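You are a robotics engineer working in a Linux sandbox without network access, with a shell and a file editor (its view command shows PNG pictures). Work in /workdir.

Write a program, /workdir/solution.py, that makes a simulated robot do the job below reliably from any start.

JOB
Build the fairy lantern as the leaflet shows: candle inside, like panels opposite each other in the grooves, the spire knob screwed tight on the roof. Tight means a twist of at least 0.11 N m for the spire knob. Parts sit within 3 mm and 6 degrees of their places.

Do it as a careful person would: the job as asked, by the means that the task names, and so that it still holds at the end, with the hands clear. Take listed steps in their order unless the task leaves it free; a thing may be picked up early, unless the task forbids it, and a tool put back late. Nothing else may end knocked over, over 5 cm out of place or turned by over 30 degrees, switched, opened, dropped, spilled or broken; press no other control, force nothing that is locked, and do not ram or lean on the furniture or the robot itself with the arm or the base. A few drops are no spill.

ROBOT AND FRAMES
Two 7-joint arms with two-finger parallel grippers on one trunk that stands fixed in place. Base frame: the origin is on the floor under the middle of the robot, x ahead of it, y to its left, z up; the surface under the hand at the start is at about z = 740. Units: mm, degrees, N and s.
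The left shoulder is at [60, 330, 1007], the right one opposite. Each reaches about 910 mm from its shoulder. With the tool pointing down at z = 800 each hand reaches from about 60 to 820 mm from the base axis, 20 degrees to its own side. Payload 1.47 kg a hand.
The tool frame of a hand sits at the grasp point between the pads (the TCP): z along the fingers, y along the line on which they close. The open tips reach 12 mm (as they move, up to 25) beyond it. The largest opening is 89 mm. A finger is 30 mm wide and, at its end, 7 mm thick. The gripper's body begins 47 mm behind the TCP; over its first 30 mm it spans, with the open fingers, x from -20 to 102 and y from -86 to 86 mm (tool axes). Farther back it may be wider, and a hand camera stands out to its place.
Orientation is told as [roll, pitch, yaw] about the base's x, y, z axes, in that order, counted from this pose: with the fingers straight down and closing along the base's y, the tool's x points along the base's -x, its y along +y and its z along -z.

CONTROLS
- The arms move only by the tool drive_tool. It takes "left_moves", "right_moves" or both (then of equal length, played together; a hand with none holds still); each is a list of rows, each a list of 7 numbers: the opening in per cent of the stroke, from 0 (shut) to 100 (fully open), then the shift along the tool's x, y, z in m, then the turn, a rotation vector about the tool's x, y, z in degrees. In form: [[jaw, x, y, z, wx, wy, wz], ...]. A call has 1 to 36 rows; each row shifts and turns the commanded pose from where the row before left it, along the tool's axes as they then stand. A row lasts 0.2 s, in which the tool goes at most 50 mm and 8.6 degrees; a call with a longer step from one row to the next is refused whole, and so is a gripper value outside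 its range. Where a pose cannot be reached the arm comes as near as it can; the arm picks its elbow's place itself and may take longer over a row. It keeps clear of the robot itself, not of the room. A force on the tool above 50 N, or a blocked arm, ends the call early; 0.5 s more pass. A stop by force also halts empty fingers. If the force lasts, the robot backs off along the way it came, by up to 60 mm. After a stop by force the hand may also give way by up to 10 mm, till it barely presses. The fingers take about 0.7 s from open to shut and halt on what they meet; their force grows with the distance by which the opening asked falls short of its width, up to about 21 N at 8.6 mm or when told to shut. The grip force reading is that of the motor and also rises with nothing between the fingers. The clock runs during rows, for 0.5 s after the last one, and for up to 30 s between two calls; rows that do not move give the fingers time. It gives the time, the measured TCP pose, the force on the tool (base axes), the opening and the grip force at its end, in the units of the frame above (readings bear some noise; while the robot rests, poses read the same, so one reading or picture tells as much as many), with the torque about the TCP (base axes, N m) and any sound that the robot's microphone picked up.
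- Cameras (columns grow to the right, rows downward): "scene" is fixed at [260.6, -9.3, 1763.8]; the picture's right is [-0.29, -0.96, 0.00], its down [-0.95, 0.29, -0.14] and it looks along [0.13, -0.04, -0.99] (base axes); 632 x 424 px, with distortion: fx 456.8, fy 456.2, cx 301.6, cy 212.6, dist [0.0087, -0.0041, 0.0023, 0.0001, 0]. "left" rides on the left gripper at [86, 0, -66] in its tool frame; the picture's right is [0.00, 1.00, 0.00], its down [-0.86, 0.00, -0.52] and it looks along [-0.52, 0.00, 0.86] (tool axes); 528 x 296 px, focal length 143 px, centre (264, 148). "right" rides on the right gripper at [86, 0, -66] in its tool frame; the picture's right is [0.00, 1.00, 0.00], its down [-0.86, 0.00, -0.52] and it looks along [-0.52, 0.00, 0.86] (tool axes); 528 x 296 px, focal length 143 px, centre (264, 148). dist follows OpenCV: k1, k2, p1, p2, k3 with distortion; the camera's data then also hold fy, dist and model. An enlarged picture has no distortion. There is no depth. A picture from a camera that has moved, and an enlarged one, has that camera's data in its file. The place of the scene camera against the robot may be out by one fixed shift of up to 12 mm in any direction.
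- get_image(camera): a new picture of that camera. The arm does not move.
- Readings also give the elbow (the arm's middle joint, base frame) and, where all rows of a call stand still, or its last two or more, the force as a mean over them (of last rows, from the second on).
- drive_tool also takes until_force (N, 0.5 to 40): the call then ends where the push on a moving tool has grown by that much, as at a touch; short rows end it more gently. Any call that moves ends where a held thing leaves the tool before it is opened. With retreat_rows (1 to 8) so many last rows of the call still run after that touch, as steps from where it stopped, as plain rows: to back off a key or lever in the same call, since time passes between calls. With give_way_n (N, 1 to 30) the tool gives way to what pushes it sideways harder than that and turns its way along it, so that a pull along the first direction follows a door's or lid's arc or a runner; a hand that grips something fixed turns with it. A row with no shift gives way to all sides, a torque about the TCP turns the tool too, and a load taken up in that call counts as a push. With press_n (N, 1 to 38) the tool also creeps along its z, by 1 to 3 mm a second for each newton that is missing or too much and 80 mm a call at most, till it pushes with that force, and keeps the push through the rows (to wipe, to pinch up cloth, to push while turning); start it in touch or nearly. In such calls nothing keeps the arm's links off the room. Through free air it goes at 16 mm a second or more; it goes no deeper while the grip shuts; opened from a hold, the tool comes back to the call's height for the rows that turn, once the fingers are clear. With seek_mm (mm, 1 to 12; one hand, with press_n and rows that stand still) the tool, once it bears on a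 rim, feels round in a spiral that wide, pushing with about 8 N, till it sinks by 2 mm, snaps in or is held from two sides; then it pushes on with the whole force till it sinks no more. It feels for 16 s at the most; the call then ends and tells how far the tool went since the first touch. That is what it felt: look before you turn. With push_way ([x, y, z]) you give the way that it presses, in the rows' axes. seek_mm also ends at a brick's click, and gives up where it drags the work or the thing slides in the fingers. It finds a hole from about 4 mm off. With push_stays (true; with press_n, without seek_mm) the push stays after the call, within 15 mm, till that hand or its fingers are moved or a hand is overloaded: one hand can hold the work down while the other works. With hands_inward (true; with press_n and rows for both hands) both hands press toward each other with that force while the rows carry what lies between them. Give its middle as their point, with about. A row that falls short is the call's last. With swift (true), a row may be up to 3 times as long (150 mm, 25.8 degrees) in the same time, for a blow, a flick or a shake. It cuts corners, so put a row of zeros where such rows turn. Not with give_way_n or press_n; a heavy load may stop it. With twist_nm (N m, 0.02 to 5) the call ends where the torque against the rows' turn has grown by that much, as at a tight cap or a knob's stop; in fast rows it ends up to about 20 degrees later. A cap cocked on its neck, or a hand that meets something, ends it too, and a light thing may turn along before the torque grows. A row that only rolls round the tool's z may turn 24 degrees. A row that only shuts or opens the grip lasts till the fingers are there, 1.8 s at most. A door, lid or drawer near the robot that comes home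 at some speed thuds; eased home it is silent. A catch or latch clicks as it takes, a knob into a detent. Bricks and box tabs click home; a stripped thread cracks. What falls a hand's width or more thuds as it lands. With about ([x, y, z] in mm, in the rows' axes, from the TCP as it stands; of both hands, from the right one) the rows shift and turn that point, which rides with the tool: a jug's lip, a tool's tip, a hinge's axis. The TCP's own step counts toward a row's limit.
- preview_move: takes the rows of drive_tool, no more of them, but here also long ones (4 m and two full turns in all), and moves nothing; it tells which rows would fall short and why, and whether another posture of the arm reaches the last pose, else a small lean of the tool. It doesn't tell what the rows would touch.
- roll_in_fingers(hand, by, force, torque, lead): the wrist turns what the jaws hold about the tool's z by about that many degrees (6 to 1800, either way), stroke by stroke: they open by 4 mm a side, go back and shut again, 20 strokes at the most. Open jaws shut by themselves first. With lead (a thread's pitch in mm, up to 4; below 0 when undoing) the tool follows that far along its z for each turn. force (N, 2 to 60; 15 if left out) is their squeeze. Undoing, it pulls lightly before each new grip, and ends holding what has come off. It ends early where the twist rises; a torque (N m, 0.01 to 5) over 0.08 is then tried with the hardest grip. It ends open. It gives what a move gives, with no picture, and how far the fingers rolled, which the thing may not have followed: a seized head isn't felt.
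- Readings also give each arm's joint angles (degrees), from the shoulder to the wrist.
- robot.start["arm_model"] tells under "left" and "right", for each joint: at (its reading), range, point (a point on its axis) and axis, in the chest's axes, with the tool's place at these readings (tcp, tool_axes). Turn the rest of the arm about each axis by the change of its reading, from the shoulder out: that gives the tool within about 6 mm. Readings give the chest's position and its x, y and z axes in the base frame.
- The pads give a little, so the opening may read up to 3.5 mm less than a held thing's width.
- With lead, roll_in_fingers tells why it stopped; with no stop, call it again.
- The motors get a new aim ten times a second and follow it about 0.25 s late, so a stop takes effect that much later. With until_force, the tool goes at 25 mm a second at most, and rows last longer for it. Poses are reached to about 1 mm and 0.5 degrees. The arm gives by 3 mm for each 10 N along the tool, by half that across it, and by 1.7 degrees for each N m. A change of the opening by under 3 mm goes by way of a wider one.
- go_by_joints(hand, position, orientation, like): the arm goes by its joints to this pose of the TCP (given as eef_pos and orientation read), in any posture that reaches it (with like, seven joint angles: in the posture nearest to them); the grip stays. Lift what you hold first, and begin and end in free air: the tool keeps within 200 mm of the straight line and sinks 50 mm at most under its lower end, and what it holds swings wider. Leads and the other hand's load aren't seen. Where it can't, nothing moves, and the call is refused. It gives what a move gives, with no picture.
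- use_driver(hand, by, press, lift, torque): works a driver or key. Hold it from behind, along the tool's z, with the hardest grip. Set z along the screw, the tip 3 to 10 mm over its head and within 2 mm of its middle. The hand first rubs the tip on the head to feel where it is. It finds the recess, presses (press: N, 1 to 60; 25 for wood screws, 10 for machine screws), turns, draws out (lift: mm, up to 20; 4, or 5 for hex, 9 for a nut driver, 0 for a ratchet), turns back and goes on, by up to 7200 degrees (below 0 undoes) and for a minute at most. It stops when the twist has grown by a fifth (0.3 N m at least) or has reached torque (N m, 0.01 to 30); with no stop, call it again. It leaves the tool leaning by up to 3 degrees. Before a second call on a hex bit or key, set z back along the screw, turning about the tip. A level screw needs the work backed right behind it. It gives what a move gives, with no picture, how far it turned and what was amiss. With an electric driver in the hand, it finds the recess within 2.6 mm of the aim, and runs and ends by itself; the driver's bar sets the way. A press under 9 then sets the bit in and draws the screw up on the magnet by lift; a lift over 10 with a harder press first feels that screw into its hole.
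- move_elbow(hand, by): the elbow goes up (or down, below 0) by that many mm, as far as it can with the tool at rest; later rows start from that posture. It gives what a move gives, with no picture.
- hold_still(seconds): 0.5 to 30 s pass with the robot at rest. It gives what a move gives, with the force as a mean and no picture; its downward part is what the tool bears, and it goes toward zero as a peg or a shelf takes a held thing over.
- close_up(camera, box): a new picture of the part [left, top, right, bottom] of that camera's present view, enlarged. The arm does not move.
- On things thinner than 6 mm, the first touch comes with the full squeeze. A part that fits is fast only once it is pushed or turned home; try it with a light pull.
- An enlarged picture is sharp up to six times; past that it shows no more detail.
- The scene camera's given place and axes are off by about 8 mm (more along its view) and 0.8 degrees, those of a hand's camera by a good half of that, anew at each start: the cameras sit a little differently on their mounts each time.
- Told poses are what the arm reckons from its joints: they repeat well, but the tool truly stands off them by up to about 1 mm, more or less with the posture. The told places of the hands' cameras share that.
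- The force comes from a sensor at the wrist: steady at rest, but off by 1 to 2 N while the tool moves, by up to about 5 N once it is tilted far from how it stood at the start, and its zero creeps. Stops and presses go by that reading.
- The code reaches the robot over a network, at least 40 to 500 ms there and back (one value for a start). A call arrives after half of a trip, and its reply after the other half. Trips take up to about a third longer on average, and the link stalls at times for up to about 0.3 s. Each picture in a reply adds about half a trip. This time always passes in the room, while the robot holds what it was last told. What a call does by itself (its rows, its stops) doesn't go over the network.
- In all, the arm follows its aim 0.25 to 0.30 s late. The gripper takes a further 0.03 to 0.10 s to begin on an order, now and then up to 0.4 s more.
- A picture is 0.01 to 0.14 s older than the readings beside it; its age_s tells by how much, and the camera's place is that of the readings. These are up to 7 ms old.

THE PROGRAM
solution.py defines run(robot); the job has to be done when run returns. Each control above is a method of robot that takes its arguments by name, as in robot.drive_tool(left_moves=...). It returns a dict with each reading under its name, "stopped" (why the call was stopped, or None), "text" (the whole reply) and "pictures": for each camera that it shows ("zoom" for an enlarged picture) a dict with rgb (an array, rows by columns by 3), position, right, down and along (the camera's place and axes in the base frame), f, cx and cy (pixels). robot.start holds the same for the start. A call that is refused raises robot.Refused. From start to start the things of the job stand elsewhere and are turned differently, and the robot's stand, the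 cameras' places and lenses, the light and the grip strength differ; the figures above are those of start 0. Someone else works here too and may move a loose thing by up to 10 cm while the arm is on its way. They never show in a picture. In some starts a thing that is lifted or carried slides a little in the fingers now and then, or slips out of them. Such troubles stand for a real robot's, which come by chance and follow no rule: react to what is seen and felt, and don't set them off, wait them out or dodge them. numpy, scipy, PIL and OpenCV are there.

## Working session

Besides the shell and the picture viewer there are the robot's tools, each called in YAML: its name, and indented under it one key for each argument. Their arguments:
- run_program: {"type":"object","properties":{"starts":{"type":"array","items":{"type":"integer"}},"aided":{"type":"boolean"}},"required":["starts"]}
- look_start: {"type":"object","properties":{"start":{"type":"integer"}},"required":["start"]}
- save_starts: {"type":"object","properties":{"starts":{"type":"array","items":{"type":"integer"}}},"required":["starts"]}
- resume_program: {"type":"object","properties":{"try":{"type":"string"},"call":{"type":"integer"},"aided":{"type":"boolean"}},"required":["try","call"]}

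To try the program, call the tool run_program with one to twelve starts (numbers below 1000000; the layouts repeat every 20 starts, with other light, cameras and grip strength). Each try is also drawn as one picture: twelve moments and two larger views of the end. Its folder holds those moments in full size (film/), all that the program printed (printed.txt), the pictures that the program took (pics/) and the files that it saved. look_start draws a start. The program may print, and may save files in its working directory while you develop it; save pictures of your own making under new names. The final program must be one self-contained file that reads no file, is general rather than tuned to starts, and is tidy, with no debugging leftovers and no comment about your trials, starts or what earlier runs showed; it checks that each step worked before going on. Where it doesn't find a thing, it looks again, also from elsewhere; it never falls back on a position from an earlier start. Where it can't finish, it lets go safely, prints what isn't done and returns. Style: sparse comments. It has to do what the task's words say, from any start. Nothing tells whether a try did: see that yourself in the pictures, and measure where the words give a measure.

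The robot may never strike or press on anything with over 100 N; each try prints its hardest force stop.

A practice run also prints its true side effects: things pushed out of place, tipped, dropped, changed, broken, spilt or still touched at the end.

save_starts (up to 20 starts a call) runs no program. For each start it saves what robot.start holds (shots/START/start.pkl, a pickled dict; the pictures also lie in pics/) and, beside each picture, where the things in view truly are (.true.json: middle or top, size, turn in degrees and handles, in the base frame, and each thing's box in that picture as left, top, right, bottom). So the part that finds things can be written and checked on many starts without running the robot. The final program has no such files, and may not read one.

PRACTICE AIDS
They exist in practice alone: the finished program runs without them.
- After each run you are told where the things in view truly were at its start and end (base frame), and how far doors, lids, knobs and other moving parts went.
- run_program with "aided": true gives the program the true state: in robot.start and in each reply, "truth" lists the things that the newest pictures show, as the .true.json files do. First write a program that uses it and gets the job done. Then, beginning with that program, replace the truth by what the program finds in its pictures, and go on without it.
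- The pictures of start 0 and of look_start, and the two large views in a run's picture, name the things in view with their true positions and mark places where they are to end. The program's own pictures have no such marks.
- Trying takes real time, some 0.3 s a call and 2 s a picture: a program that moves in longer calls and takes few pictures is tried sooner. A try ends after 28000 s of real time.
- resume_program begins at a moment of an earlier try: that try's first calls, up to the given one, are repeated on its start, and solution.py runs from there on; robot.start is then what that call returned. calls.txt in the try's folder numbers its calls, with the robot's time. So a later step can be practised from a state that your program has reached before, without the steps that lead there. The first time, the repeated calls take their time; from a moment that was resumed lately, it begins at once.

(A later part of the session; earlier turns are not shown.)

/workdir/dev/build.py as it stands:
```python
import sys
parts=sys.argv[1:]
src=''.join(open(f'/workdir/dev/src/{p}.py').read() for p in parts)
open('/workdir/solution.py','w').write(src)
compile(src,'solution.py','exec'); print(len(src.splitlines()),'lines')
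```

```bash
cd /workdir; ls; ls dev dev/src; wc -l dev/src/*.py; diff -rq dev/src dev/src_v52; cat dev/mk.sh
```

```text
dev
dump.py
dump.txt
dump2.py
pics
runs
shots
solution.py
start0
dev:
aim.py
bad.txt
bias.py
build.py
cal1.py
cal2.py
cont.txt
drop.txt
ed.py
lat.py
leans.py
lg.sh
lib0.py
mk.sh
mont.py
mounts.py
off.py
off2.py
rect.py
rev.py
slips.py
src
src_v14
src_v19
src_v21
src_v30
src_v37
src_v40
src_v45
src_v52
stock.py
summ.py

dev/src:
a_head.py
b_shapes.py
c_vision.py
d_arm.py
e_bench.py
f_job.py
z_cont.py
z_data.py
z_debug.py
z_drop.py
z_place.py
z_resume.py
  122 dev/src/a_head.py
  144 dev/src/b_shapes.py
  234 dev/src/c_vision.py
  156 dev/src/d_arm.py
  408 dev/src/e_bench.py
  595 dev/src/f_job.py
   10 dev/src/z_cont.py
   61 dev/src/z_data.py
  113 dev/src/z_debug.py
   22 dev/src/z_drop.py
   34 dev/src/z_place.py
   32 dev/src/z_resume.py
 1931 total
cd /workdir; python3 dev/build.py a_head b_shapes c_vision d_arm e_bench f_job $@
```

```bash
cd /workdir; cat dev/src/a_head.py dev/src/b_shapes.py dev/src/c_vision.py
```

```text
"""Builds the fairy lantern: candle, posts, moon panels, star panels, roof, spire knob.

Poses are 4x4 matrices in the base frame (mm). A part's own frame has its origin at the
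middle of its foot and z up its height.
"""
import collections
import contextlib
import functools
import itertools

import cv2
import numpy as np
from scipy.ndimage import maximum_filter1d
from scipy.spatial import ConvexHull
from scipy.spatial.transform import Rotation

TABLE_Z, BOARD_THICKNESS = 740.0, 11.0
X, Y, Z = np.eye(3)
DOWN = np.diag([-1.0, 1.0, -1.0])


class Trouble(Exception):
    """A step cannot go on as planned."""


class OutOfReach(Trouble):
    """An arm does not get to a pose."""


class Askew(Trouble):
    """A part is at its place, but does not sit well."""


class Lost(Trouble):
    """A part has to be looked for again."""

    def __init__(self, part, why):
        super().__init__(f"a {part.kind.name} {why}")
        self.part = part


# ---------------------------------------------------------------- geometry

def norm(v):
    return np.linalg.norm(v, axis=-1)


def dot(a, b):
    return np.sum(a * b, axis=-1)


def unit(v):
    v = np.asarray(v, float)
    return v / np.maximum(norm(v), 1e-9)[..., None]


def wrap(angle, period=360.0):
    return (angle + period / 2) % period - period / 2


def rot(degrees):
    return cv2.Rodrigues(np.radians(np.asarray(degrees, float)))[0]


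def rotvec(R):
    return Rotation.from_matrix(R[:3, :3]).as_rotvec(degrees=True)


def rot_between(a, b):
    return rot(unit(np.cross(a, b)) * angle_between(a, b))


def angle_between(a, b):
    return np.degrees(np.arctan2(norm(np.cross(a, b)), np.dot(a, b)))


def heading(v):
    return np.degrees(np.arctan2(v[1], v[0]))


def pose(p=(0, 0, 0), R=np.eye(3)):
    T = np.eye(4)
    T[:3, :3], T[:3, 3] = R, p
    return T


def inv(T):
    return np.linalg.inv(T)


def carry(T, points):
    return np.asarray(points, float) @ T[:3, :3].T + T[:3, 3]


def shifted(T, by):
    return pose(T[:3, 3] + by, T[:3, :3])


def at_height(T, z):
    return shifted(T, Z * (z - T[2, 3]))


def twisted(T, twist, about):
    """T shifted by twist[:3] and turned by twist[3:] (degrees) about a point."""
    R = rot(twist[3:])
    return pose(about + twist[:3] - R @ about, R) @ T


def lean(T):
    return angle_between(T[:3, 2], Z)


def tool_axes(yaw, pitch=0.0):
    """Fingers down; a positive pitch tips the hand so that its camera rises."""
    return rot(Z * yaw) @ rot(Y * pitch) @ DOWN


def yaw_and_tip(R):
    tip = rot_between(-Z, R[:3, 2])
    return heading(-tip.T @ R[:3, 0]), rotvec(tip)


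# ---------------------------------------------------------------- shapes

def prism(profile, middle=(0, 0)):
    """Corners of a convex solid with rectangular sections (half x, half y, z)."""
    return np.array([(middle[0] + i * a, middle[1] + j * b, z)
                     for a, b, z in profile for i in (-1, 1) for j in (-1, 1)], float)


def square(profile, middle=(0, 0)):
    return prism([(a, a, z) for a, z in profile], middle)


def lathe(profile, sides=32):
    turn = np.arange(sides) * 2 * np.pi / sides
    return np.array([(r * np.cos(t), r * np.sin(t), z) for r, z in profile for t in turn])


class Shape:
    """A union of convex solids, with sample points along its edges.

    Marks are the corners of dark holes in upward faces, given anticlockwise.
    """

    def __init__(self, solids, spacing=2.5, marks=()):
        self.corners = np.vstack(solids)
        self.middle = (self.corners.min(0) + self.corners.max(0)) / 2
        self.radius = norm(self.corners - self.middle).max()
        planes, edges = [], []
        for corners in solids:
            hull = ConvexHull(corners)
            planes.append(np.unique(hull.equations.round(5) + 0.0, axis=0))
            normals = hull.equations[:, :3]
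            for i, others in enumerate(hull.neighbors):
                for k, j in enumerate(others):
                    if i < j and normals[i] @ normals[j] < 0.9995:
                        a, b = corners[np.delete(hull.simplices[i], k)]
                        edges.append((a, b, normals[i], normals[j], np.zeros(3)))
        for ring in marks:
            for a, b in zip(ring, np.roll(ring, -1, 0)):
                edges.append((a, b, Z, Z, unit(np.cross(Z, b - a))))
        self.planes = np.vstack(planes)
        self.first_plane = np.cumsum([0] + [len(p) for p in planes[:-1]])
        rows = []
        for a, b, n1, n2, hole in edges:
            count = max(1, round(norm(b - a) / spacing))
            along = (np.arange(count)[:, None] + 0.5) / count
            shared = np.r_[unit(b - a), n1, n2, hole, norm(b - a) / count]
            rows.append(np.c_[a + (b - a) * along, np.tile(shared, (count, 1))])
        rows = np.vstack(rows)
        self.point, self.tangent, self.face1, self.face2, self.hole = np.split(rows[:, :15], 5, 1)
        self.length = rows[:, 15]
        self.is_mark = self.hole.any(1)
        self.is_crease = self.is_mark | (dot(self.face1, self.face2) < 0.85)
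        self.outward = np.where(self.is_mark[:, None], self.hole, self.face1 + self.face2)

    def edges_from(self, eye):
        """For each sample: the sight line, the way across the edge, and how many of its faces show."""
        sight = unit(self.point - eye)
        across = unit(np.cross(self.tangent, sight))
        across *= np.sign(dot(across, self.outward))[..., None]
        return sight, across, (dot(sight, self.face1) < 0) * 1 + (dot(sight, self.face2) < 0)

    def blocks(self, eye, points):
        """Whether the shape lies on the lines from the eye to the points (own frame)."""
        blocked = norm(np.cross(unit(points - eye), self.middle - eye)) < self.radius
        if blocked.any():
            start = self.planes[:, :3] @ eye + self.planes[:, 3]
            slope = (points[blocked] - eye) @ self.planes[:, :3].T + 1e-12
            t = -start / slope
            enter = np.maximum.reduceat(np.where(slope < 0, t, 0.0), self.first_plane, 1)
            leave = np.minimum.reduceat(np.where(slope > 0, t, 1.0), self.first_plane, 1)
            blocked[blocked] = (np.maximum(enter, 0) < np.minimum(leave, 1)).any(1)
        return blocked

    def distance(self, points):
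        """A lower bound of the points' distance from the shape, below 0 inside."""
        side = points @ self.planes[:, :3].T + self.planes[:, 3]
        return np.maximum.reduceat(side, self.first_plane, 1).min(1)


class Kind(Shape):
    """A kind of part.

    Symmetry is the turn about z that leaves it the same, 0 if it is round. The rough solid and the
    main colours are what a search looks for. Cut-outs are points (y, z) that tell which way up it is.
    """

    def __init__(self, name, symmetry, solids, rough, main_colours, other_colours=(), cutouts=(), **options):
        super().__init__(solids, **options)
        self.name, self.symmetry, self.height = name, symmetry, self.corners[:, 2].max()
        self.main_colours, self.colours = main_colours, main_colours + other_colours
        self.rough = Shape([rough], spacing=self.radius / 3)
        self.cutouts = np.array([(0, side * y, z) for y, z in cutouts for side in (-1, 1)])
        self.flip = pose(Z * self.height, rot(X * 180))


QUADRANTS = np.array([(1, 1), (-1, 1), (-1, -1), (1, -1)])
POST_PITCH, TENON, RECESS_DEPTH, ROOF_TOP = 85.0, 10.0, 6.0, 60.0

BASE = Kind("base", 90, [square([(65, 0), (65, 2), (63, 6)]), square([(59, 6), (59, 20)])],
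            square([(59, 6), (59, 20)]), ("green",), ("brown", "tile"),
            marks=[np.c_[q * POST_PITCH / 2 + QUADRANTS * 5.45, [20] * 4] for q in QUADRANTS])
POST = Kind("post", 90,
            [square([(3.4, 0), (5, 1.6), (5, 118.4), (3.4, 120)])]
            + [square([(2.4, 10), (3.4, 11), (3.4, 109), (2.4, 110)], q * 5.65) for q in QUADRANTS],
            square([(9, 10), (9, 115)]), ("green",), spacing=2.0)
MOON, STAR = (Kind(name, 180, [prism([(1.6, 34.3, 0), (1.6, 37.3, 3), (1.6, 37.3, 99)])],
                   prism([(1.5, 37, 12), (1.5, 37, 99)]), (colour,), ("glare",) * (colour == "amber"), cutouts,
                   spacing=1.5)
              for name, colour, cutouts in (("moon panel", "purple", ((3, 36), (8, 37), (14, 41))),
                                            ("star panel", "amber", ((0, 65), (9, 37), (14, 56)))))
PANELS = MOON, STAR
CANDLE = Kind("candle", 0,
              [lathe([(16.7, 0), (18.5, 1.8), (18.5, 35), (16.7, 37)]),
               lathe([(2.2, 37), (4, 41.7), (2.8, 47.8), (0.5, 53)], 16)],
              lathe([(18.5, 0), (18.5, 37)], 8), ("cream", "glare"), ("amber",), spacing=1.5)
KNOB = Kind("spire knob", 0,
            [lathe([(11.9, 0), (13.6, 1.7), (13.6, 13.6), (4.4, 18.4)]),
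             lathe([(3.1, 18.4), (6.4, 24.6), (0.7, 38)], 16)],
            lathe([(13.5, 0), (13.5, 14), (3, 30)], 8), ("amber",), ("glare",), spacing=1.2)
ROOF = Kind("roof", 90,
            [square([(61, 0), (61, 14)]), square([(58, 14), (15, 40)]), square([(15, 40), (15, 59.4), (14.4, 60)]),
             lathe([(3, 60), (3, 67), (2.2, 68)], 12)],
            square([(58, 14), (15, 40)]), ("tile",), ("green", "amber"))


def tip_reach(opening):
    """How far the finger tips stand beyond the TCP; they swing on 55 mm links."""
    return np.sqrt(55.0 ** 2 - (opening / 2 - 8.9) ** 2) - 30.0


@functools.lru_cache(None)
def fingers(opening):
    """Both fingers in the tool frame, for a whole number of mm."""
    tip, half = tip_reach(opening), opening / 2
    sections = ((15, 8, tip, 8, tip - 46), (10, 15, tip - 10, 15, tip - 46), (16, 22, tip - 36, 45, -75))
    return Shape([np.array([(i * a, side * (half + j * thick), z) for thick, z in ((t0, z0), (t1, z1))
                            for i in (-1, 1) for j in (0, 1)])
                  for a, t0, z0, t1, z1 in sections for side in (-1, 1)], spacing=8)


HAND = Shape([prism([(22, 50, -47), (32, 52, -81)]), lathe([(57, -81), (57, -260)], 16),
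              prism([(25, 24, -47), (25, 24, -110)], (85, 0))], spacing=15)
COLUMN = Shape([lathe([(64, 0), (64, 340)], 16)], spacing=30)


# ---------------------------------------------------------------- vision

# Middle and spread of log(red / green) and log(blue / green), with the board as neutral.
COLOURS = {
    "green": (-0.02, -0.48, 0.045, 0.12),
    "purple": (0.39, 0.45, 0.10, 0.18),
    "amber": (0.32, -0.82, 0.06, 0.16),
    "tile": (0.35, -0.24, 0.04, 0.06),
    "cream": (0.10, -0.18, 0.025, 0.045),
    "brown": (0.20, -0.13, 0.035, 0.04),
    "wood": (0.21, -0.31, 0.03, 0.055),
    "grey": (0.01, -0.01, 0.03, 0.05),
}
LOOKALIKES = {POST: (POST, ROOF), MOON: (MOON,), STAR: (STAR, KNOB), KNOB: (STAR,)}


def sample(image, pixels):
    flat = pixels.reshape(-1, 2).astype(np.float32)
    grid = np.resize(flat, (len(flat) // 1024 + 1, 1024, 2))
    values = cv2.remap(image, grid, None, cv2.INTER_LINEAR, borderMode=cv2.BORDER_REPLICATE)
    return values.reshape(-1, *image.shape[2:])[:len(flat)].reshape(*pixels.shape[:-1], *image.shape[2:])


class View:
    """A hand camera's picture, placed by the tool's pose and the arm's present calibration."""

    def __init__(self, arm, picture):
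        self.arm, self.tool, self.fingers = arm, arm.tool, fingers(round(arm.opening))
        self.f, self.centre = picture["f"], np.array([picture["cx"], picture["cy"]]) - 0.5
        self.rgb = cv2.GaussianBlur(picture["rgb"].astype(np.float32), (0, 0), 0.7)
        self.size = np.array(self.rgb.shape[1::-1])
        self.maps = {}

    @property
    def pose(self):
        return self.tool @ self.arm.mount

    def project(self, points):
        seen = carry(inv(self.pose), points)
        return seen[..., :2] / np.maximum(seen[..., 2:], 1) * self.f + self.centre

    def shows(self, points, others=()):
        """Whether the points are in the picture and hidden neither by the fingers nor by the others."""
        pixels = self.project(points)
        clear = ((pixels > 3) & (pixels < self.size - 4)).all(-1)
        for shape, T in [(self.fingers, self.tool), *others]:
            clear[clear] = ~shape.blocks(carry(inv(T), self.pose[:3, 3]), carry(inv(T), points[clear]))
        return clear

    def chroma(self):
        logs = np.log(self.rgb * self.arm.balance.astype(np.float32) + 5)
        return logs[..., 0] - logs[..., 1], logs[..., 2] - logs[..., 1]

    def map(self, colours):
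        """For each pixel, how likely it has one of the colours."""
        key = colours, tuple(self.arm.balance)
        if key not in self.maps:
            u, v = self.chroma()
            likes = {name: (1 + (((u - a) / da) ** 2 + ((v - b) / db) ** 2) / 6) ** -4
                     for name, (a, b, da, db) in COLOURS.items()}
            likes["cream"] *= np.clip((self.rgb[..., 0] - 45) / 40, 0, 1) ** 2
            likes["glare"] = 5 * np.clip((self.rgb[..., 0] - 238) / 12, 0, 1) * np.clip((u - v - 0.03) / 0.04, 0, 1)
            self.maps[key] = sum(likes[name] for name in colours) / (sum(likes.values()) + 0.003)
        return self.maps[key]

    def signs(self, kind):
        """For each pixel, how much it looks like the kind. A post is told from the base by its dark grooves."""
        if kind is not POST:
            return self.map(kind.main_colours)
        size = 1 + 2 * int(np.ceil(3.5 * self.f / (self.pose[2, 3] - TABLE_Z)))
        closed = cv2.morphologyEx(self.rgb[..., 1], cv2.MORPH_CLOSE, np.ones((size, size)))
        dark = cv2.dilate((closed - self.rgb[..., 1]) / (closed + 8), np.ones((size, size)))
        return self.map(kind.main_colours) * np.clip(dark / 0.3 - 0.2, 0, 1)


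class Edges:
    """A part's expected edges in a view, with the picture's edges found across each of them."""

    def __init__(self, kind, T, view, spread, others, sunk):
        eye = carry(inv(T), view.pose[:3, 3])
        sight, across, faces = kind.edges_from(eye)
        keep = (faces == 1) | ((faces == 2) & kind.is_crease & (kind.is_mark | (spread < 1.5)))
        keep &= kind.point[:, 2] >= sunk
        near = kind.point + 0.1 * across - 0.6 * sight
        keep[keep] = ~kind.blocks(eye, near[keep])
        keep[keep] = view.shows(carry(T, near[keep]), others)
        point, across, sight = kind.point[keep], across[keep], sight[keep]
        self.view, self.point, self.across = view, carry(T, point), across @ T[:3, :3].T
        self.outer = ~kind.blocks(eye, point + across + 300 * sight) | kind.is_mark[keep]
        pixel = view.project(self.point)
        way = view.project(self.point + 0.1 * self.across) * 10 - pixel * 10
        scale = norm(way)[:, None]
        self.length = kind.length[keep] * norm(np.cross(kind.tangent[keep], sight))
        self.weight = self.length * np.where(self.outer, 1, 0.3) / (8 + 20 / scale[:, 0] ** 2)
        self.spread = np.maximum(spread, 0.7 / scale)
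        step = np.maximum(self.spread / 3.5, 0.6 / scale)
        offsets = np.arange(-12, 13) * step

        def along(image, at):
            return sample(image, pixel[:, None] + at[..., None] * way[:, None])

        profile = along(view.rgb, offsets)
        slope = norm(profile[:, 2:] - profile[:, :-2])
        before, here, after = slope[:, :-2], slope[:, 1:-1], slope[:, 2:]
        peak = (here > before) & (here >= after)
        self.offset = offsets[:, 2:-2] + step * peak * (after - before) / np.maximum(
            2 * (2 * here - before - after), 1e-6)
        contrast = here / (norm(profile[:, 2:-2]) + 40) * np.maximum(1, 1 / (step * scale))
        gap = np.maximum(1.2 * step, 2 / scale)
        inside = along(view.map(kind.colours), self.offset - gap)
        outside = along(view.map(kind.colours), self.offset + gap) * ~kind.is_mark[keep, None]
        self.merit = (peak * contrast ** 2 / (contrast ** 2 + 0.08 ** 2) * (0.03 + inside)
                      * (1 - 0.8 * outside * self.outer[:, None]))

    def match(self, moved):
        """How sure each sample is of an edge, and that edge's offset, once the samples have moved so far."""
        share = self.merit * np.exp(-0.5 * ((self.offset - moved[:, None]) / self.spread) ** 2)
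        total = share.sum(1)
        return total / (total + 0.1), (share * self.offset).sum(1) / (total + 1e-9)

    def slopes(self, frame):
        """How the samples move across their edges with a shift and a turn along the frame's axes."""
        arm, across = carry(inv(frame), self.point), self.across @ frame[:3, :3]
        return np.c_[across, np.radians(np.cross(arm, across))]


class Fit:
    """Fits a part's pose to the edges in some views.

    The pose may leave the guess by about `freedom` (mm and degrees, along the frame's axes); the search
    begins `begin` away from it. The lowest `sunk` mm of the part are taken as hidden. `riders` are the kinds
    and places of parts that move with it. With `calibrate`, the camera's mount is fitted too. `score` is the
    share of the outline that was found, `seen` its length.
    """

    def __init__(self, kind, guess, views, freedom, frame=None, others=(), sunk=0.0, riders=(),
                 begin=np.zeros(6), spread=5.0, calibrate=False):
        frame = guess @ pose(kind.middle) if frame is None else frame
        stiffness = np.r_[freedom, [5, 5, 5, 0.35, 0.35, 0.35] if calibrate else [1e-4] * 6] ** -2.0
        stiffness[5] *= 1 if kind.symmetry else 1e6
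        state, mount = np.r_[begin, np.zeros(6)], views[0].arm.mount

        def placed():
            return frame @ pose(state[:3], rot(state[3:6])) @ inv(frame) @ guess

        for spread in np.geomspace(spread, 0.35, 2 + round(2 * np.log(spread / 0.35))):
            group = [(kind, placed())] + [(rider, placed() @ place) for rider, place in riders]
            found = [Edges(*member, view, spread, [*others, *group[:k], *group[k + 1:]], sunk)
                     for view in views for k, member in enumerate(group)]
            slopes = [np.c_[e.slopes(frame @ pose(state[:3])), -e.slopes(e.view.pose)] for e in found]
            change = np.zeros(12)
            for _ in range(5):
                matrix, vector = np.diag(stiffness), -stiffness * state
                for edges, J in zip(found, slopes):
                    sure, offset = edges.match(J @ change)
                    weighted = J.T * (sure * edges.weight / max(1, spread) ** 2)
                    matrix, vector = matrix + weighted @ J, vector + weighted @ offset
                change = np.linalg.solve(matrix, vector)
            turn = rotvec(rot(change[3:6]) @ rot(state[3:6]))
            state += change
            state[3:6] = turn
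            if calibrate:
                views[0].arm.mount = mount @ pose(state[6:9], rot(state[9:]))
        self.guess, self.pose, self.moved = guess, placed(), state[:6]
        matched, outline = [], []
        for edges, J in zip(found, slopes):
            edges.spread = np.maximum(edges.spread, 0.6)
            matched.append(edges.match(J @ change)[0] @ (edges.length * edges.outer))
            outline.append(edges.length @ edges.outer)
        matched, outline = np.reshape([matched, outline], (2, len(views), -1)).sum(2)
        self.scores, self.seen = matched / (outline + 3), sum(outline)
        self.score = sum(matched) / (self.seen + 15)


KICKS = np.array([(1, 0, 0, 0, 1, 1), (0, 1, 0, -1, 0, -1), (0, 0, 1, 1, -1, 0)])


def best_fit(kind, guesses, views, freedom, **options):
    """The best fit from several guesses, shaken to get off edges that only look right."""
    best = max((Fit(kind, guess, views, freedom, **options) for guess in guesses), key=lambda fit: fit.score)
    options["spread"] = 1.4
    for kick in np.r_[KICKS, -KICKS] * np.minimum(freedom, 2.0):
        trial = Fit(kind, best.guess, views, freedom, begin=best.moved + kick, **options)
        if trial.score > best.score + 0.01:
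            best = trial
    return best


def search(kind, views, rests, region, known):
    """Likely poses of a part, best first, by the contrast of its colours across its rough outline.

    Each rest is a pose that the part may have, wherever it is in the region (x0, x1, y0, y1).
    Known parts that look alike are blanked out.
    """
    step = np.clip(kind.rough.radius / 8, 3.5, 8)
    grid = np.mgrid[region[0]:region[1]:step, region[2]:region[3]:step].reshape(2, -1).T
    maps = [view.signs(kind).copy() for view in views]
    for (other, T), (view, colour) in itertools.product(known, zip(views, maps)):
        if other in LOOKALIKES.get(kind, ()) and view.shows(carry(T, other.corners)).any():
            pixels = view.project(carry(T, other.corners)).round().astype(np.int32)
            cv2.fillConvexPoly(colour, cv2.convexHull(pixels), 0)
    nearby = [cv2.dilate(cv2.blur(m, (3, 3)), np.ones((int(2 * step),) * 2)) for m in maps]
    ranked = []
    for rest in rests:
        middles = np.c_[grid, np.full(len(grid), carry(rest, kind.rough.middle)[2])]
        shown = np.array([view.shows(middles) for view in views])
        hits = np.array([sample(m, view.project(middles)) for m, view in zip(nearby, views)])
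        likely = (hits * shown).sum(0) > 0.45 * shown.sum(0)
        origins, shown = middles[likely] - rest[:3, :3] @ kind.rough.middle, shown[:, likely]
        total = np.zeros(len(origins))
        for view, colour, here in zip(views, maps, shown):
            if here.any():
                eyes = (view.pose[:3, 3] - origins[here]) @ rest[:3, :3]
                sight, across, faces = kind.rough.edges_from(eyes[:, None])
                length = (faces == 1) * kind.rough.length * np.sqrt(1.001 - dot(sight, kind.rough.tangent) ** 2)
                which, edge = np.nonzero(length)
                point = origins[here][which] + kind.rough.point[edge] @ rest[:3, :3].T
                gap = 0.8 * step * across[which, edge] @ rest[:3, :3].T
                contrast = sample(colour, view.project(point - gap)) - sample(colour, view.project(point + gap))
                total[here] += np.bincount(which, contrast * length[which, edge]) / length.sum(1)
        total /= shown.sum(0) + 0.5
        ranked += [(total[i], pose(origins[i], rest[:3, :3])) for i in np.argsort(-total)[:150] if total[i] > 0.08]
    return apart(sorted(ranked, key=lambda entry: -entry[0]), kind, 22)


def apart(ranked, kind, distance):
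    """The (score, pose) pairs that are not within that distance of an earlier one."""
    kept = []
    for score, T in ranked:
        if all(norm(carry(T, kind.middle) - carry(other, kind.middle)) > distance for _, other in kept):
            kept.append((score, T))
    return kept
```

```bash
cd /workdir; cat dev/src/d_arm.py; cat dev/src/e_bench.py | head -230
```

```text
# ---------------------------------------------------------------- arms

STROKE, STRAIGHT_ELBOW = 88.8, 23.0
ROOM = np.array([1, 1.5, 1, 1.5, 1, 1.5, 1])
MOUNT = pose((86, 0, -66), rot(-Y * 31.13) @ rot(Z * 90))


class Linkage:
    """One arm's kinematics, for choosing postures."""

    def __init__(self, model, chest):
        self.at = np.array(model["at"], float)
        self.points = np.array(model["point"], float) + chest
        self.axes = unit(model["axis"])
        self.limits = np.array(model["range"], float)
        self.limits[3, 0] = STRAIGHT_ELBOW
        self.tool = pose(np.array(model["tcp"]) + chest, np.array(model["tool_axes"]).T)
        self.sense = np.sign(self.axes[0, 2])

    def bearing(self, T):
        return heading(T[:3, 3] - self.points[0])

    def forward(self, joints):
        T, points, axes = np.eye(4), [], []
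        for point, axis, angle in zip(self.points, self.axes, joints - self.at):
            points.append(carry(T, point))
            axes.append(T[:3, :3] @ axis)
            R = rot(axis * angle)
            T = T @ pose(point - R @ point, R)
        return T @ self.tool, np.array(points), np.array(axes)

    def posture(self, T):
        """Elbow-up joint angles for a tool pose, and their least margin to the limits."""
        bearing, yaw = self.bearing(T), yaw_and_tip(T)[0]
        joints = np.array([self.sense * bearing, 5, 0, 120, 0, 55, wrap(self.sense * (bearing - yaw) + 180)])
        ease = np.array([1, 1, 0.3, 1, 0.7, 1, 1])
        for _ in range(60):
            now, points, axes = self.forward(joints)
            error = np.r_[T[:3, 3] - now[:3, 3], 300 * np.radians(rotvec(T[:3, :3] @ now[:3, :3].T))]
            if norm(error) < 0.5:
                joints[6] = wrap(joints[6])
                return joints, (np.minimum(joints - self.limits[:, 0], self.limits[:, 1] - joints) * ROOM).min()
            J = np.r_[np.cross(axes, now[:3, 3] - points).T, 300 * axes.T] * ease
            step = np.degrees(ease * (J.T @ np.linalg.solve(J @ J.T + 400 * np.eye(6), error)))
            joints = joints + step * min(1, 20 / np.abs(step).max())
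        return joints, -180.0


class Arm:
    """`aim` is the commanded pose of the tool, `hold` the pose of its load in the tool's frame."""

    def __init__(self, robot, side):
        self.robot, self.side = robot, side
        self.linkage = Linkage(robot.start["arm_model"][side], np.array(robot.start["chest position"]))
        self.mount = MOUNT.copy()
        self.balance = np.ones(3)
        self.read(robot.start)
        self.aim, self.jaw = self.tool, STROKE
        self.load, self.hold, self.width, self.parked = None, None, 0.0, False
        self.outward = np.sign(self.linkage.points[0, 1])

    def read(self, reply):
        if self.side + "_eef_pos" in reply:
            def get(name):
                return np.array(reply[f"{self.side}_{name}"], float)
            turn = Rotation.from_euler("xyz", get("orientation"), degrees=True).as_matrix()
            self.tool = pose(get("eef_pos"), turn @ DOWN)
            self.opening, self.joints, self.moment = float(get("opening")), get("joint angles"), get("moment")
        return reply

    def row(self, step=np.eye(4)):
        return [float(v) for v in (min(100, 100 * self.jaw / STROKE), *step[:3, 3] / 1000, *rotvec(step))]

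    def drive(self, rows, **options):
        """Plays the rows; returns why they were stopped, or None."""
        for first in range(0, len(rows), 36):
            moves = {self.side + "_moves": rows[first:first + 36]}
            stopped = self.read(self.robot.drive_tool(**moves, **options))["stopped"]
            if stopped:
                self.aim = self.tool
                return stopped
        return None

    def line(self, start, goal, joints, step):
        """Poses along a straight line, turning the way round that the last joint allows."""
        (yaw0, tip0), (yaw1, tip1) = yaw_and_tip(start), yaw_and_tip(goal)
        shift, turn = goal[:3, 3] - start[:3, 3], wrap(yaw1 - yaw0)
        if abs(turn) > 15 or norm(shift[:2]) > 40:
            end = self.linkage.posture(goal)[0]
            swing = wrap(self.linkage.bearing(goal) - self.linkage.bearing(start))
            allowed = swing - self.linkage.sense * (end[6] - joints[6])
            turn, joints = allowed + wrap(turn - allowed), end
        count = int(np.ceil(max(norm(shift) / step, (abs(turn) + norm(tip1 - tip0)) / 8, 1e-3)))
        return [pose(start[:3, 3] + s * shift, rot(tip0 + s * (tip1 - tip0)) @ tool_axes(yaw0 + s * turn))
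                for s in np.arange(1, count + 1) / count], joints

    def move(self, *goals, step=40.0, rest=0, **options):
        path, joints = [self.aim], self.joints
        for goal in goals:
            more, joints = self.line(path[-1], goal, joints, step)
            path += more
        self.aim = path[-1]
        rows = [self.row(inv(a) @ b) for a, b in zip(path, path[1:])]
        stopped = self.drive(rows + [self.row()] * rest, **options)
        if self.off(self.aim) > (1.0 if rest else 12):
            self.aim = self.tool
        return stopped

    def off(self, goal):
        """How far the tool is from a pose, a degree counting as 1.5 mm."""
        return max(norm(self.tool[:3, 3] - goal[:3, 3]), 1.5 * norm(rotvec(inv(goal) @ self.tool)))

    def feel(self, goal, force=6.0, via=()):
        """Goes toward a pose until the tool touches something; returns whether it did."""
        start, way = self.aim, unit(goal[:3, 3] - self.aim[:3, 3])
        touched = self.move(*via, shifted(start, goal[:3, 3] - start[:3, 3]), step=5, until_force=force)
        if touched:
            self.aim = shifted(start, way * (way @ (self.tool[:3, 3] - start[:3, 3])))
        return bool(touched)

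    def press(self):
        """Presses down lightly and gives way sideways, so that a chamfer can lead the load in."""
        self.drive([self.row()] * 14, press_n=8, give_way_n=1.5, push_way=(-self.aim[2, :3]).tolist())
        self.aim = self.tool

    def swing(self, goal):
        """Goes by joints into the elbow-up posture."""
        angles = Rotation.from_matrix(goal[:3, :3] @ DOWN).as_euler("xyz", degrees=True)
        self.read(self.robot.go_by_joints(hand=self.side, position=goal[:3, 3].tolist(), orientation=angles.tolist(),
                                          like=self.linkage.posture(goal)[0].tolist()))
        self.aim = goal if self.off(goal) < 4 else self.tool

    def grip(self, opening):
        self.jaw = opening
        self.drive([self.row()] * 2)

    def aiming_at(self, point, distance, yaw, pitch=0.0):
        """The tool pose that puts the point in the middle of the picture."""
        R = tool_axes(yaw, pitch)
        return pose(point - R @ carry(self.mount, Z * distance), R)

    def look(self, points, margin=12.0):
        """A picture, enlarged to hold the points with that margin (mm) round them."""
        whole = self.robot.start["pictures"][self.side]
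        size = np.array(whole["rgb"].shape[1::-1], float)
        seen = carry(inv(self.tool @ self.mount), points)
        depth = np.maximum(seen[:, 2:], 20)
        pixels = seen[:, :2] / depth * whole["f"] + (whole["cx"], whole["cy"])
        low = np.clip(pixels - margin * whole["f"] / depth, 0, size).min(0)
        high = np.clip(pixels + margin * whole["f"] / depth, 0, size).max(0)
        half = size / 2 * np.clip(((high - low) / size).max(), 1 / 6, 0.98)
        middle = np.clip((low + high) / 2, half, size - half)
        box = np.r_[middle - half, middle + half].round().astype(int).tolist()
        return View(self, self.read(self.robot.close_up(camera=self.side, box=box))["pictures"]["zoom"])




# ---------------------------------------------------------------- the bench

HIGH = 1090.0
BENCH = (120, 780, -600, 560)
STATIONS = {"left": ((500, 380), (350, 230), (500, 80)), "right": ((430, -370), (500, -220), (360, -70))}
STATION_SHIFTS = ((0, 0), (80, 50), (-60, -50), (70, -60), (-40, 70))
NUMBERS = {ROOF: 1, POST: 4, MOON: 2, STAR: 2, KNOB: 1, CANDLE: 1}
RACK_DEPTH = {POST: 11.0, MOON: 17.0, STAR: 17.0}
SURE, FOUND, GLIMPSED = 0.72, 0.5, 0.3
NEVER = 1000.0


class Part:
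    """A part where it was last seen, with its place on the base once it is built in and where it was picked up."""

    def __init__(self, kind, T):
        self.kind, self.pose, self.place, self.origins = kind, T, None, []

    @property
    def middle(self):
        return carry(self.pose, self.kind.middle)

    @property
    def corners(self):
        return carry(self.pose, self.kind.corners)


def gap(a, A, b, B):
    """About the distance between two placed shapes."""
    rough = norm(carry(A, a.middle) - carry(B, b.middle)) - a.radius - b.radius
    if rough > 60:
        return rough
    between = inv(A) @ B
    return min(a.distance(carry(between, b.point)).min(), b.distance(carry(inv(between), a.point)).min())


def turns(kind):
    """The turns that leave a part as it is."""
    round_z = [pose(R=rot(Z * angle)) for angle in range(0, 360, kind.symmetry or 30)]
    return round_z + [kind.flip @ turn for turn in round_z if kind is POST]


def leeway(kind):
    """Extra room under a carried part: a panel may slide far down in the fingers."""
    return 28 * (kind in PANELS)


def resting(kind, R, z):
    return pose(Z * (z - (kind.corners @ R[2]).min()), R)


def right_way_up(kind, T, views):
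    """A post is the same either way up; a fallen panel shows which is its foot by its cut-outs."""
    def solid(S):
        points = carry(S, kind.cutouts)
        return sum(sample(view.map(kind.colours), view.project(points)).sum() for view in views)

    if kind is POST:
        return min(T, T @ kind.flip, key=lean)
    return min(T, T @ kind.flip, key=solid) if len(kind.cutouts) and lean(T) > 30 else T


def turned_over(kind, T, tilt, count):
    """An upright pose tilted in `count` directions about the part's body."""
    body = carry(T, kind.rough.middle)
    return [twisted(T, np.r_[0, 0, 0, rot(Z * 360 * k / count) @ X * tilt], body) for k in range(count)]


class Bench:
    """Knows what stands where, and takes the arms about between it."""

    def __init__(self, robot):
        self.robot, self.arms = robot, [Arm(robot, "left"), Arm(robot, "right")]
        self.base, self.parts, self.board, self.board_z = None, [], None, TABLE_Z + BOARD_THICKNESS
        self.mirages, self.shifts = [], itertools.cycle(np.array(STATION_SHIFTS))
        feet = [arm.linkage.points[0, :2] for arm in self.arms] + [(-40, 0)]
        self.fixtures = [(COLUMN, pose((*foot, TABLE_Z))) for foot in feet]

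    def partner(self, arm):
        return self.arms[arm is self.arms[0]]

    def others(self, *but):
        for arm in self.arms:
            if arm.load:
                arm.load.pose = arm.tool @ arm.hold
        for part in self.parts:
            if part.place is not None:
                part.pose = self.base.pose @ part.place
        return [(part.kind, part.pose) for part in self.parts if part not in but]

    def setting(self, kind, part, T):
        """What hides a loose part at a pose, and what moves with it, as options of a fit."""
        built = [other for other in self.parts if other.place is not None and kind is BASE]
        return dict(others=self.others(part, *built), riders=[(other.kind, other.place) for other in built],
                    sunk=RACK_DEPTH.get(kind, 0) * (lean(T) < 45))

    # ------------------------------------------------------------ moving

    def cost(self, arm, T, opening, but=None):
        """How awkward a tool pose is: near a joint's limit, an obstacle or the other arm, or behind the board."""
        hand = (fingers(round(opening)), HAND)
        corners = carry(T, np.vstack([piece.corners for piece in hand]))
        if corners[:, 2].min() < TABLE_Z:
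            return NEVER
        gaps = [min(gap(piece, T, shape, S) for piece in hand)
                for shape, S in self.others(but, arm.load) + self.fixtures]
        gaps = np.array(gaps + [corners[:, 2].min() - TABLE_Z])
        margin = arm.linkage.posture(T)[1] if gaps.min() > 0 else 0
        if margin < 5:
            return NEVER
        other = self.partner(arm)
        parked = np.linspace(other.linkage.points[0], self.parking(other)[:3, 3], 12)
        room = norm((carry(T, [(0, 0, 0), (0, 0, -250)])[:, None] - parked)[..., :2]).min()
        outward = norm((T @ arm.mount)[:2, 3] - self.base.pose[:2, 3]) - norm(T[:2, 3] - self.base.pose[:2, 3])
        across = -arm.outward * arm.linkage.bearing(T) - 55
        back = carry(self.board[1], self.board[0].corners)[:, 0].max() if self.board else BENCH[1]
        behind = (corners[:, 0] - back - 0.3 * (corners[:, 2] - TABLE_Z)).max()
        excess = np.maximum(0, [(45 - margin) / 6, (200 - room) / 3.5, across / 6, behind / 8])
        return 20 * np.exp(-gaps / 8).sum() + excess @ excess + 0.04 * outward

    def clear_heights(self, arm, way, floor, reach):
        """For each pose, the height at which the hand and its load pass over what stands within reach of them."""
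        carried = [fingers(round(arm.width) if arm.load else 0).point, HAND.point]
        if arm.load:
            carried.append(carry(arm.hold, arm.load.kind.point[::5]))
        points = np.array([carry(at_height(T, 0), np.vstack(carried)) for T in way])
        top = np.full(points.shape[:2], floor)
        self.others()
        for part in self.parts:
            if part is not arm.load:
                may_move = part.place is None and part.kind not in (BASE, *RACK_DEPTH)
                radius = norm((part.corners - part.middle)[:, :2]).max() + max(reach, 110 * may_move)
                near = norm((points - part.middle)[..., :2]) < radius
                top[near] = np.maximum(top[near], part.corners[:, 2].max())
        return (top - points[..., 2]).max(1) + 25

    def low_way(self, arm, way):
        """Carries a load no higher than it has to go."""
        all_known = len(self.parts) > sum(NUMBERS.values())
        heights = self.clear_heights(arm, way, self.board_z + (20 if all_known else POST.height), 30)
        heights = maximum_filter1d(heights, 3) + leeway(arm.load.kind)
        heights[[0, -1]] = np.maximum(heights[[0, -1]], (way[0][2, 3], way[-1][2, 3]))
        heights = np.minimum(np.maximum.accumulate(heights), np.maximum.accumulate(heights[::-1])[::-1])
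        return list(map(at_height, way, heights))

    def travel(self, arm, goal):
        """Up, across and down, with the other arm out of the way."""
        if not self.partner(arm).parked:
            self.park(self.partner(arm))
        self.cross(arm, goal)

    def cross(self, arm, goal):
        """Goes straight, or by joints where that keeps the elbow from wandering."""
        def way():
            return [arm.aim] + arm.line(arm.aim, goal, arm.joints, 25)[0]

        def above(T, room=0):
            return at_height(T, max(T[2, 3], clear + room))

        arm.parked, clear = False, self.clear_heights(arm, way(), TABLE_Z + 100, 200).max()
        joints, margin = arm.linkage.posture(above(goal, 50))
        far = not arm.load and margin > 10 and np.abs(joints - arm.joints).max() > 70
        for by_joints in (far, not far):
            try:
                if by_joints:
                    if arm.aim[2, 3] < clear + 49:
                        arm.move(above(arm.aim, 50))
                    arm.swing(above(goal, 50))
                    stopped = arm.move(goal, rest=2)
                elif arm.load:
                    stopped = arm.move(*self.low_way(arm, way()), goal, rest=2, step=30)
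                else:
                    stopped = arm.move(above(arm.aim), above(goal), goal, rest=2, step=45)
            except self.robot.Refused:
                continue
            self.check_grip(arm)
            if not stopped and arm.off(goal) < 8:
                return
            arm.aim = arm.tool
        raise OutOfReach(f"the {arm.side} arm does not reach its goal")

    def check_grip(self, arm):
        if arm.load and arm.opening < max(arm.jaw + 1.2, arm.width - 6):
            self.others()
            part, arm.load = arm.load, None
            raise Lost(part, "slipped out of the fingers")

    def parking(self, arm):
        if arm.outward > 0:
            return pose((430, 620, HIGH), tool_axes(180))
        return pose((520, min(-340, self.base.pose[1, 3] - 430) if self.base else -340, HIGH), tool_axes(180))

    def park(self, arm):
        self.cross(arm, self.parking(arm))
        arm.parked = True

    def wake(self):
        for arm in self.arms:
            arm.move(at_height(arm.tool, HIGH))
            arm.swing(self.parking(arm))
            arm.parked = True

    # ------------------------------------------------------------ looking

    def pictures(self, arm, viewpoints, points, margin=20.0):
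        """Yields a view of the points from each viewpoint that the arm gets to."""
        if not arm.load:
            arm.jaw = STROKE
        for T in viewpoints:
            if arm.linkage.posture(T)[1] >= 5:
                with contextlib.suppress(OutOfReach):
                    self.travel(arm, T)
                    yield arm.look(points, margin)

    def survey(self):
        """Pictures of the whole bench from above, each time from elsewhere."""
        shift = next(self.shifts)
        return [view for arm in self.arms for x, y in STATIONS[arm.side] + shift
                for view in self.pictures(arm, [arm.aiming_at(np.array([x, y, TABLE_Z]), 430, 90, 30)],
                                          prism([(330, 200, TABLE_Z)], (450, y - 20)), 0)]

    def look_round(self, arm, part, points, count=2, distance=270.0):
        """Views of the points from viewpoints that show a part from different sides."""
        options, others = [], self.others(part, arm.load)
        outline = carry(part.pose, part.kind.rough.point)
        for yaw, pitch in itertools.product(range(15, 360, 30), (0, 30, -15)):
            T = arm.aiming_at(part.middle, distance, yaw, pitch)
            eye, hidden = (T @ arm.mount)[:3, 3], np.zeros(len(outline), bool)
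```

```bash
cd /workdir; sed -n 231,410p dev/src/e_bench.py
```

```text
            for shape, S in others:
                hidden |= shape.blocks(carry(inv(S), eye), carry(inv(S), outline))
            turn = abs(wrap(yaw - yaw_and_tip(arm.aim)[0]))
            cost = self.cost(arm, T, STROKE) + 20 * hidden.mean() + 0.01 * turn + 12 * bool(pitch)
            options.append((cost, eye - part.middle, T))
        chosen = []
        for cost, side, T in sorted(options, key=lambda option: option[0]):
            if cost < NEVER and all(angle_between(side, earlier) > 28 for earlier, _ in chosen):
                chosen.append((side, T))
        views = list(itertools.islice(self.pictures(arm, [T for _, T in chosen[:count + 2]], points), count))
        if not views:
            raise Trouble(f"a {part.kind.name} cannot be seen from near")
        return views

    def rests(self, kind, fallen):
        """The poses in which a loose part may rest, apart from where."""
        levels = [self.board_z + 2 * (kind in RACK_DEPTH)] + [TABLE_Z] * (kind.symmetry == 0)
        if kind.symmetry == 0:
            attitudes = [np.eye(3)] + [rot(Z * yaw) @ rot(X * 90) for yaw in range(0, 360, 60)]
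        else:
            attitudes = [rot(Z * yaw) for yaw in range(0, kind.symmetry, 30 if kind is POST else 10)]
        if fallen:
            levels = [TABLE_Z, self.board_z, self.board_z + 10, self.board_z + BASE.height]
            edges = {POST: [np.eye(3)], ROOF: [np.eye(3), rot(Z * 45)]}.get(kind, [np.eye(3), rot(X * 90)])
            attitudes += [rot(Z * yaw) @ rot(Y * tilt) @ edge for edge in edges if kind.symmetry
                          for tilt in (20, 40, 60, 75, 90) for yaw in range(0, 360 if tilt < 90 else 180, 15)]
        return [resting(kind, R, z) for R in attitudes for z in levels]

    def recognise(self, kind, guess, views, but=None):
        """The best fit of a loose part near a guess, which may have it turned wrongly."""
        views = [view for view in views if view.shows(carry(guess, kind.rough.corners)).mean() > 0.4] or views
        options, others = self.setting(kind, but, guess), []
        freedom = [10, 10, 10, 15, 15, 15] if lean(guess) > 8 else [10, 10, 5, 4, 4, 15]
        if kind.symmetry == 0:
            upright = pose(carry(guess, kind.rough.middle) - kind.rough.middle)
            others = [upright, *turned_over(kind, upright, 35, 6), *turned_over(kind, upright, 90, 10)]
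            freedom = [10, 10, 10, 20, 20, 20]
        elif kind is POST:
            others = [guess @ pose(R=rot(Z * yaw)) for yaw in (22, 45, 68)]
        fit = best_fit(kind, [guess], views, freedom, **options)
        if others and fit.score < SURE:
            fit = best_fit(kind, [fit.pose, *others], views, freedom, **options)
        fit.pose = right_way_up(kind, fit.pose, views)
        return fit

    def spot(self, kind, views, count, region=BENCH, lost=None, guesses=()):
        """The poses of up to `count` parts of a kind that are not known yet, best first."""
        known, fallen = self.setting(kind, lost, np.eye(4))["others"], lost not in (None, self.base)

        def is_new(T):
            return all(shape.distance(carry(inv(S) @ T, [kind.rough.middle]))[0] > (8 if shape is kind else 1.5)
                       for shape, S in known)

        def trust(fit):
            doubts = sum(norm(carry(fit.pose, kind.middle) - spot) < 20 for spot in self.mirages)
            return fit.score - 0.15 * (doubts + (fallen and len(fit.scores) == 1))

        candidates = [T for _, T in search(kind, views, self.rests(kind, fallen), region, known) if is_new(T)]
        fits = [self.recognise(kind, T, views, lost) for T in [*guesses, *candidates[:count + 6 + 3 * fallen]]]
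        ranked = sorted(((trust(fit), fit.pose) for fit in fits if trust(fit) > FOUND and is_new(fit.pose)),
                        key=lambda entry: -entry[0])
        return [T for _, T in apart(ranked, kind, 15)[:count]]

    def take_stock(self, views):
        for kind, number in NUMBERS.items():
            missing = number - sum(part.kind is kind for part in self.parts)
            if missing:
                self.parts += [Part(kind, T) for T in self.spot(kind, views, missing)]

    def examine(self, arm, part):
        """Measures a loose part from near; returns the views."""
        views = self.look_round(arm, part, part.corners)
        fit = self.recognise(part.kind, part.pose, views, part)
        if fit.score < FOUND or fit.scores.min() < 0.45 * fit.score:
            self.mirages.append(part.middle)
            raise Lost(part, "is not where it was")
        part.pose = fit.pose
        return views

    def find_again(self, part, guesses=()):
        """Looks round where a part was, then over the whole bench."""
        (x, y), before = part.middle[:2], part.pose
        arm = min(self.arms, key=lambda arm: abs(y - 0.8 * arm.linkage.points[0, 1]) + 400 * bool(arm.load))
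        part.pose = pose((x, y, self.board_z), rot(Z * heading(before[:3, 0])))
        views = self.look_round(arm, part, prism([(150, 150, self.board_z + 20)], (x, y)), count=3, distance=330)
        found = self.spot(part.kind, views, 1, (x - 190, x + 190, y - 190, y + 190), part, guesses)
        found = found or self.spot(part.kind, self.survey(), 1, lost=part)
        if not found:
            self.mirages.clear()
            raise Lost(part, "is nowhere to be seen")
        part.pose = found[0]
        if part is self.base:
            part.pose = max((found[0] @ turn for turn in turns(BASE)), key=lambda T: T[:3, 0] @ before[:3, 0])

    # ------------------------------------------------------------ getting to know the bench

    def explore(self):
        self.wake()
        for _ in range(2):
            views = self.survey()
            for arm in self.arms:
                arm.balance = board_balance([view for view in views if view.arm is arm])
            found = self.spot(BASE, views, 1)
            if found:
                break
        else:
            raise Trouble("the base is nowhere to be seen")
        self.base = Part(BASE, found[0])
        self.parts.append(self.base)
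        for arm in self.arms[::-1]:
            self.calibrate(arm)
        self.board_z = self.base.pose[2, 3]
        self.take_stock(views)
        self.board = find_board(views, self.base.pose)
        self.fixtures.append(self.board)
        self.fixtures += self.racks()

    def racks(self):
        """The racks of the posts and of the panels, as blocks round the feet of what stands in them."""
        feet = collections.defaultdict(list)
        for part in self.parts:
            if part.kind in RACK_DEPTH and lean(part.pose) < 15:
                depth, half = RACK_DEPTH[part.kind], part.kind.corners.max(0) + 10
                foot = pose((*part.pose[:2, 3], self.board_z), rot(Z * heading(part.pose[:3, 0])))
                feet[depth].append(carry(foot, prism([(max(half[0], 19), half[1], z) for z in (-5, depth)])))
        return [(Shape([np.vstack(corners)], spacing=8), np.eye(4)) for corners in feet.values()]

    def calibrate(self, arm):
        """Finds how the camera sits on the hand, from views of the base at many turns of the wrist."""
        for _ in range(3):
            top, viewpoints = carry(self.base.pose, Z * BASE.height), []
            for turn, pitch, distance, aside in ((45, 0, 220, 0), (135, 0, 200, 110), (135, 0, 200, -110),
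                                                 (130, 0, 85, 0), (130, 30, 140, 0), (230, 30, 140, 0),
                                                 (225, 0, 220, 0), (310, 0, 85, 0)):
                R = tool_axes(arm.linkage.bearing(pose(top)) + arm.outward * turn, pitch)
                viewpoints.append(pose(top + R @ (0, aside, -distance), R))
            views = list(self.pictures(arm, viewpoints, self.base.corners))
            level = pose(self.base.pose[:3, 3], rot(Z * wrap(heading(self.base.pose[:3, 0]), 90)))
            arm.mount = MOUNT
            fit = Fit(BASE, level, views, [20, 20, 10, 0.1, 0.1, 10], spread=7, calibrate=True)
            if abs(fit.pose[2, 3] - self.board_z) < 4:
                arm.mount = MOUNT
                fit = Fit(BASE, at_height(fit.pose, self.board_z), views, [20, 20, 0.2, 0.1, 0.1, 10], spread=7,
                          calibrate=True)
            if fit.scores.min() > FOUND:
                self.base.pose = fit.pose
                return
            arm.mount = MOUNT
            self.find_again(self.base)
        raise Trouble(f"the {arm.side} camera does not show the base well")


def board_balance(views):
    """Channel gains that make the board grey: it is the bluest of the bright things."""
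    pixels = np.vstack([view.rgb[::3, ::3].reshape(-1, 3) for view in views]) + 1
    pixels = pixels[(pixels.min(1) > np.percentile(pixels.min(1), 60)) & (pixels.max(1) < 250)]
    blueness = pixels[:, 2] / pixels[:, 0]
    pixels = pixels[blueness > 0.96 * np.percentile(blueness, 90)]
    return np.median(pixels[:, 1:2] / pixels, axis=0)


def find_board(views, base):
    """The board as a box: the bright grey patch round the base."""
    step, z = 2.0, base[2, 3]
    grid = np.mgrid[BENCH[0]:BENCH[1]:step, BENCH[2]:BENCH[3]:step, z:z + 1].transpose(1, 2, 3, 0)[:, :, 0]
    votes = np.zeros(grid.shape[:2])
    for view in views:
        pixels = view.project(grid)
        inside = ((pixels > 0) & (pixels < view.size - 1)).all(-1)
        bright = sample(view.rgb[..., 2], pixels) > 0.55 * np.median(view.rgb[..., 0])
        votes += inside * bright * (sample(view.map(("grey",)), pixels) - 0.5)
    grey = cv2.morphologyEx((votes > 0.1).astype(np.uint8), cv2.MORPH_OPEN, np.ones((3, 3)))
    _, labels = cv2.connectedComponents(grey)
    near = labels[(norm(grid - base[:3, 3]) < 130) & (labels > 0)]
    patch = grid[labels == np.bincount(near, minlength=1).argmax()][:, :2]
    middle, size, angle = cv2.minAreaRect(patch.astype(np.float32))
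    box = prism([(size[0] / 2 + 3, size[1] / 2 + 3, height) for height in (TABLE_Z - 5, z)])
    return Shape([box], spacing=4), pose((*middle, 0), rot(Z * angle))
```

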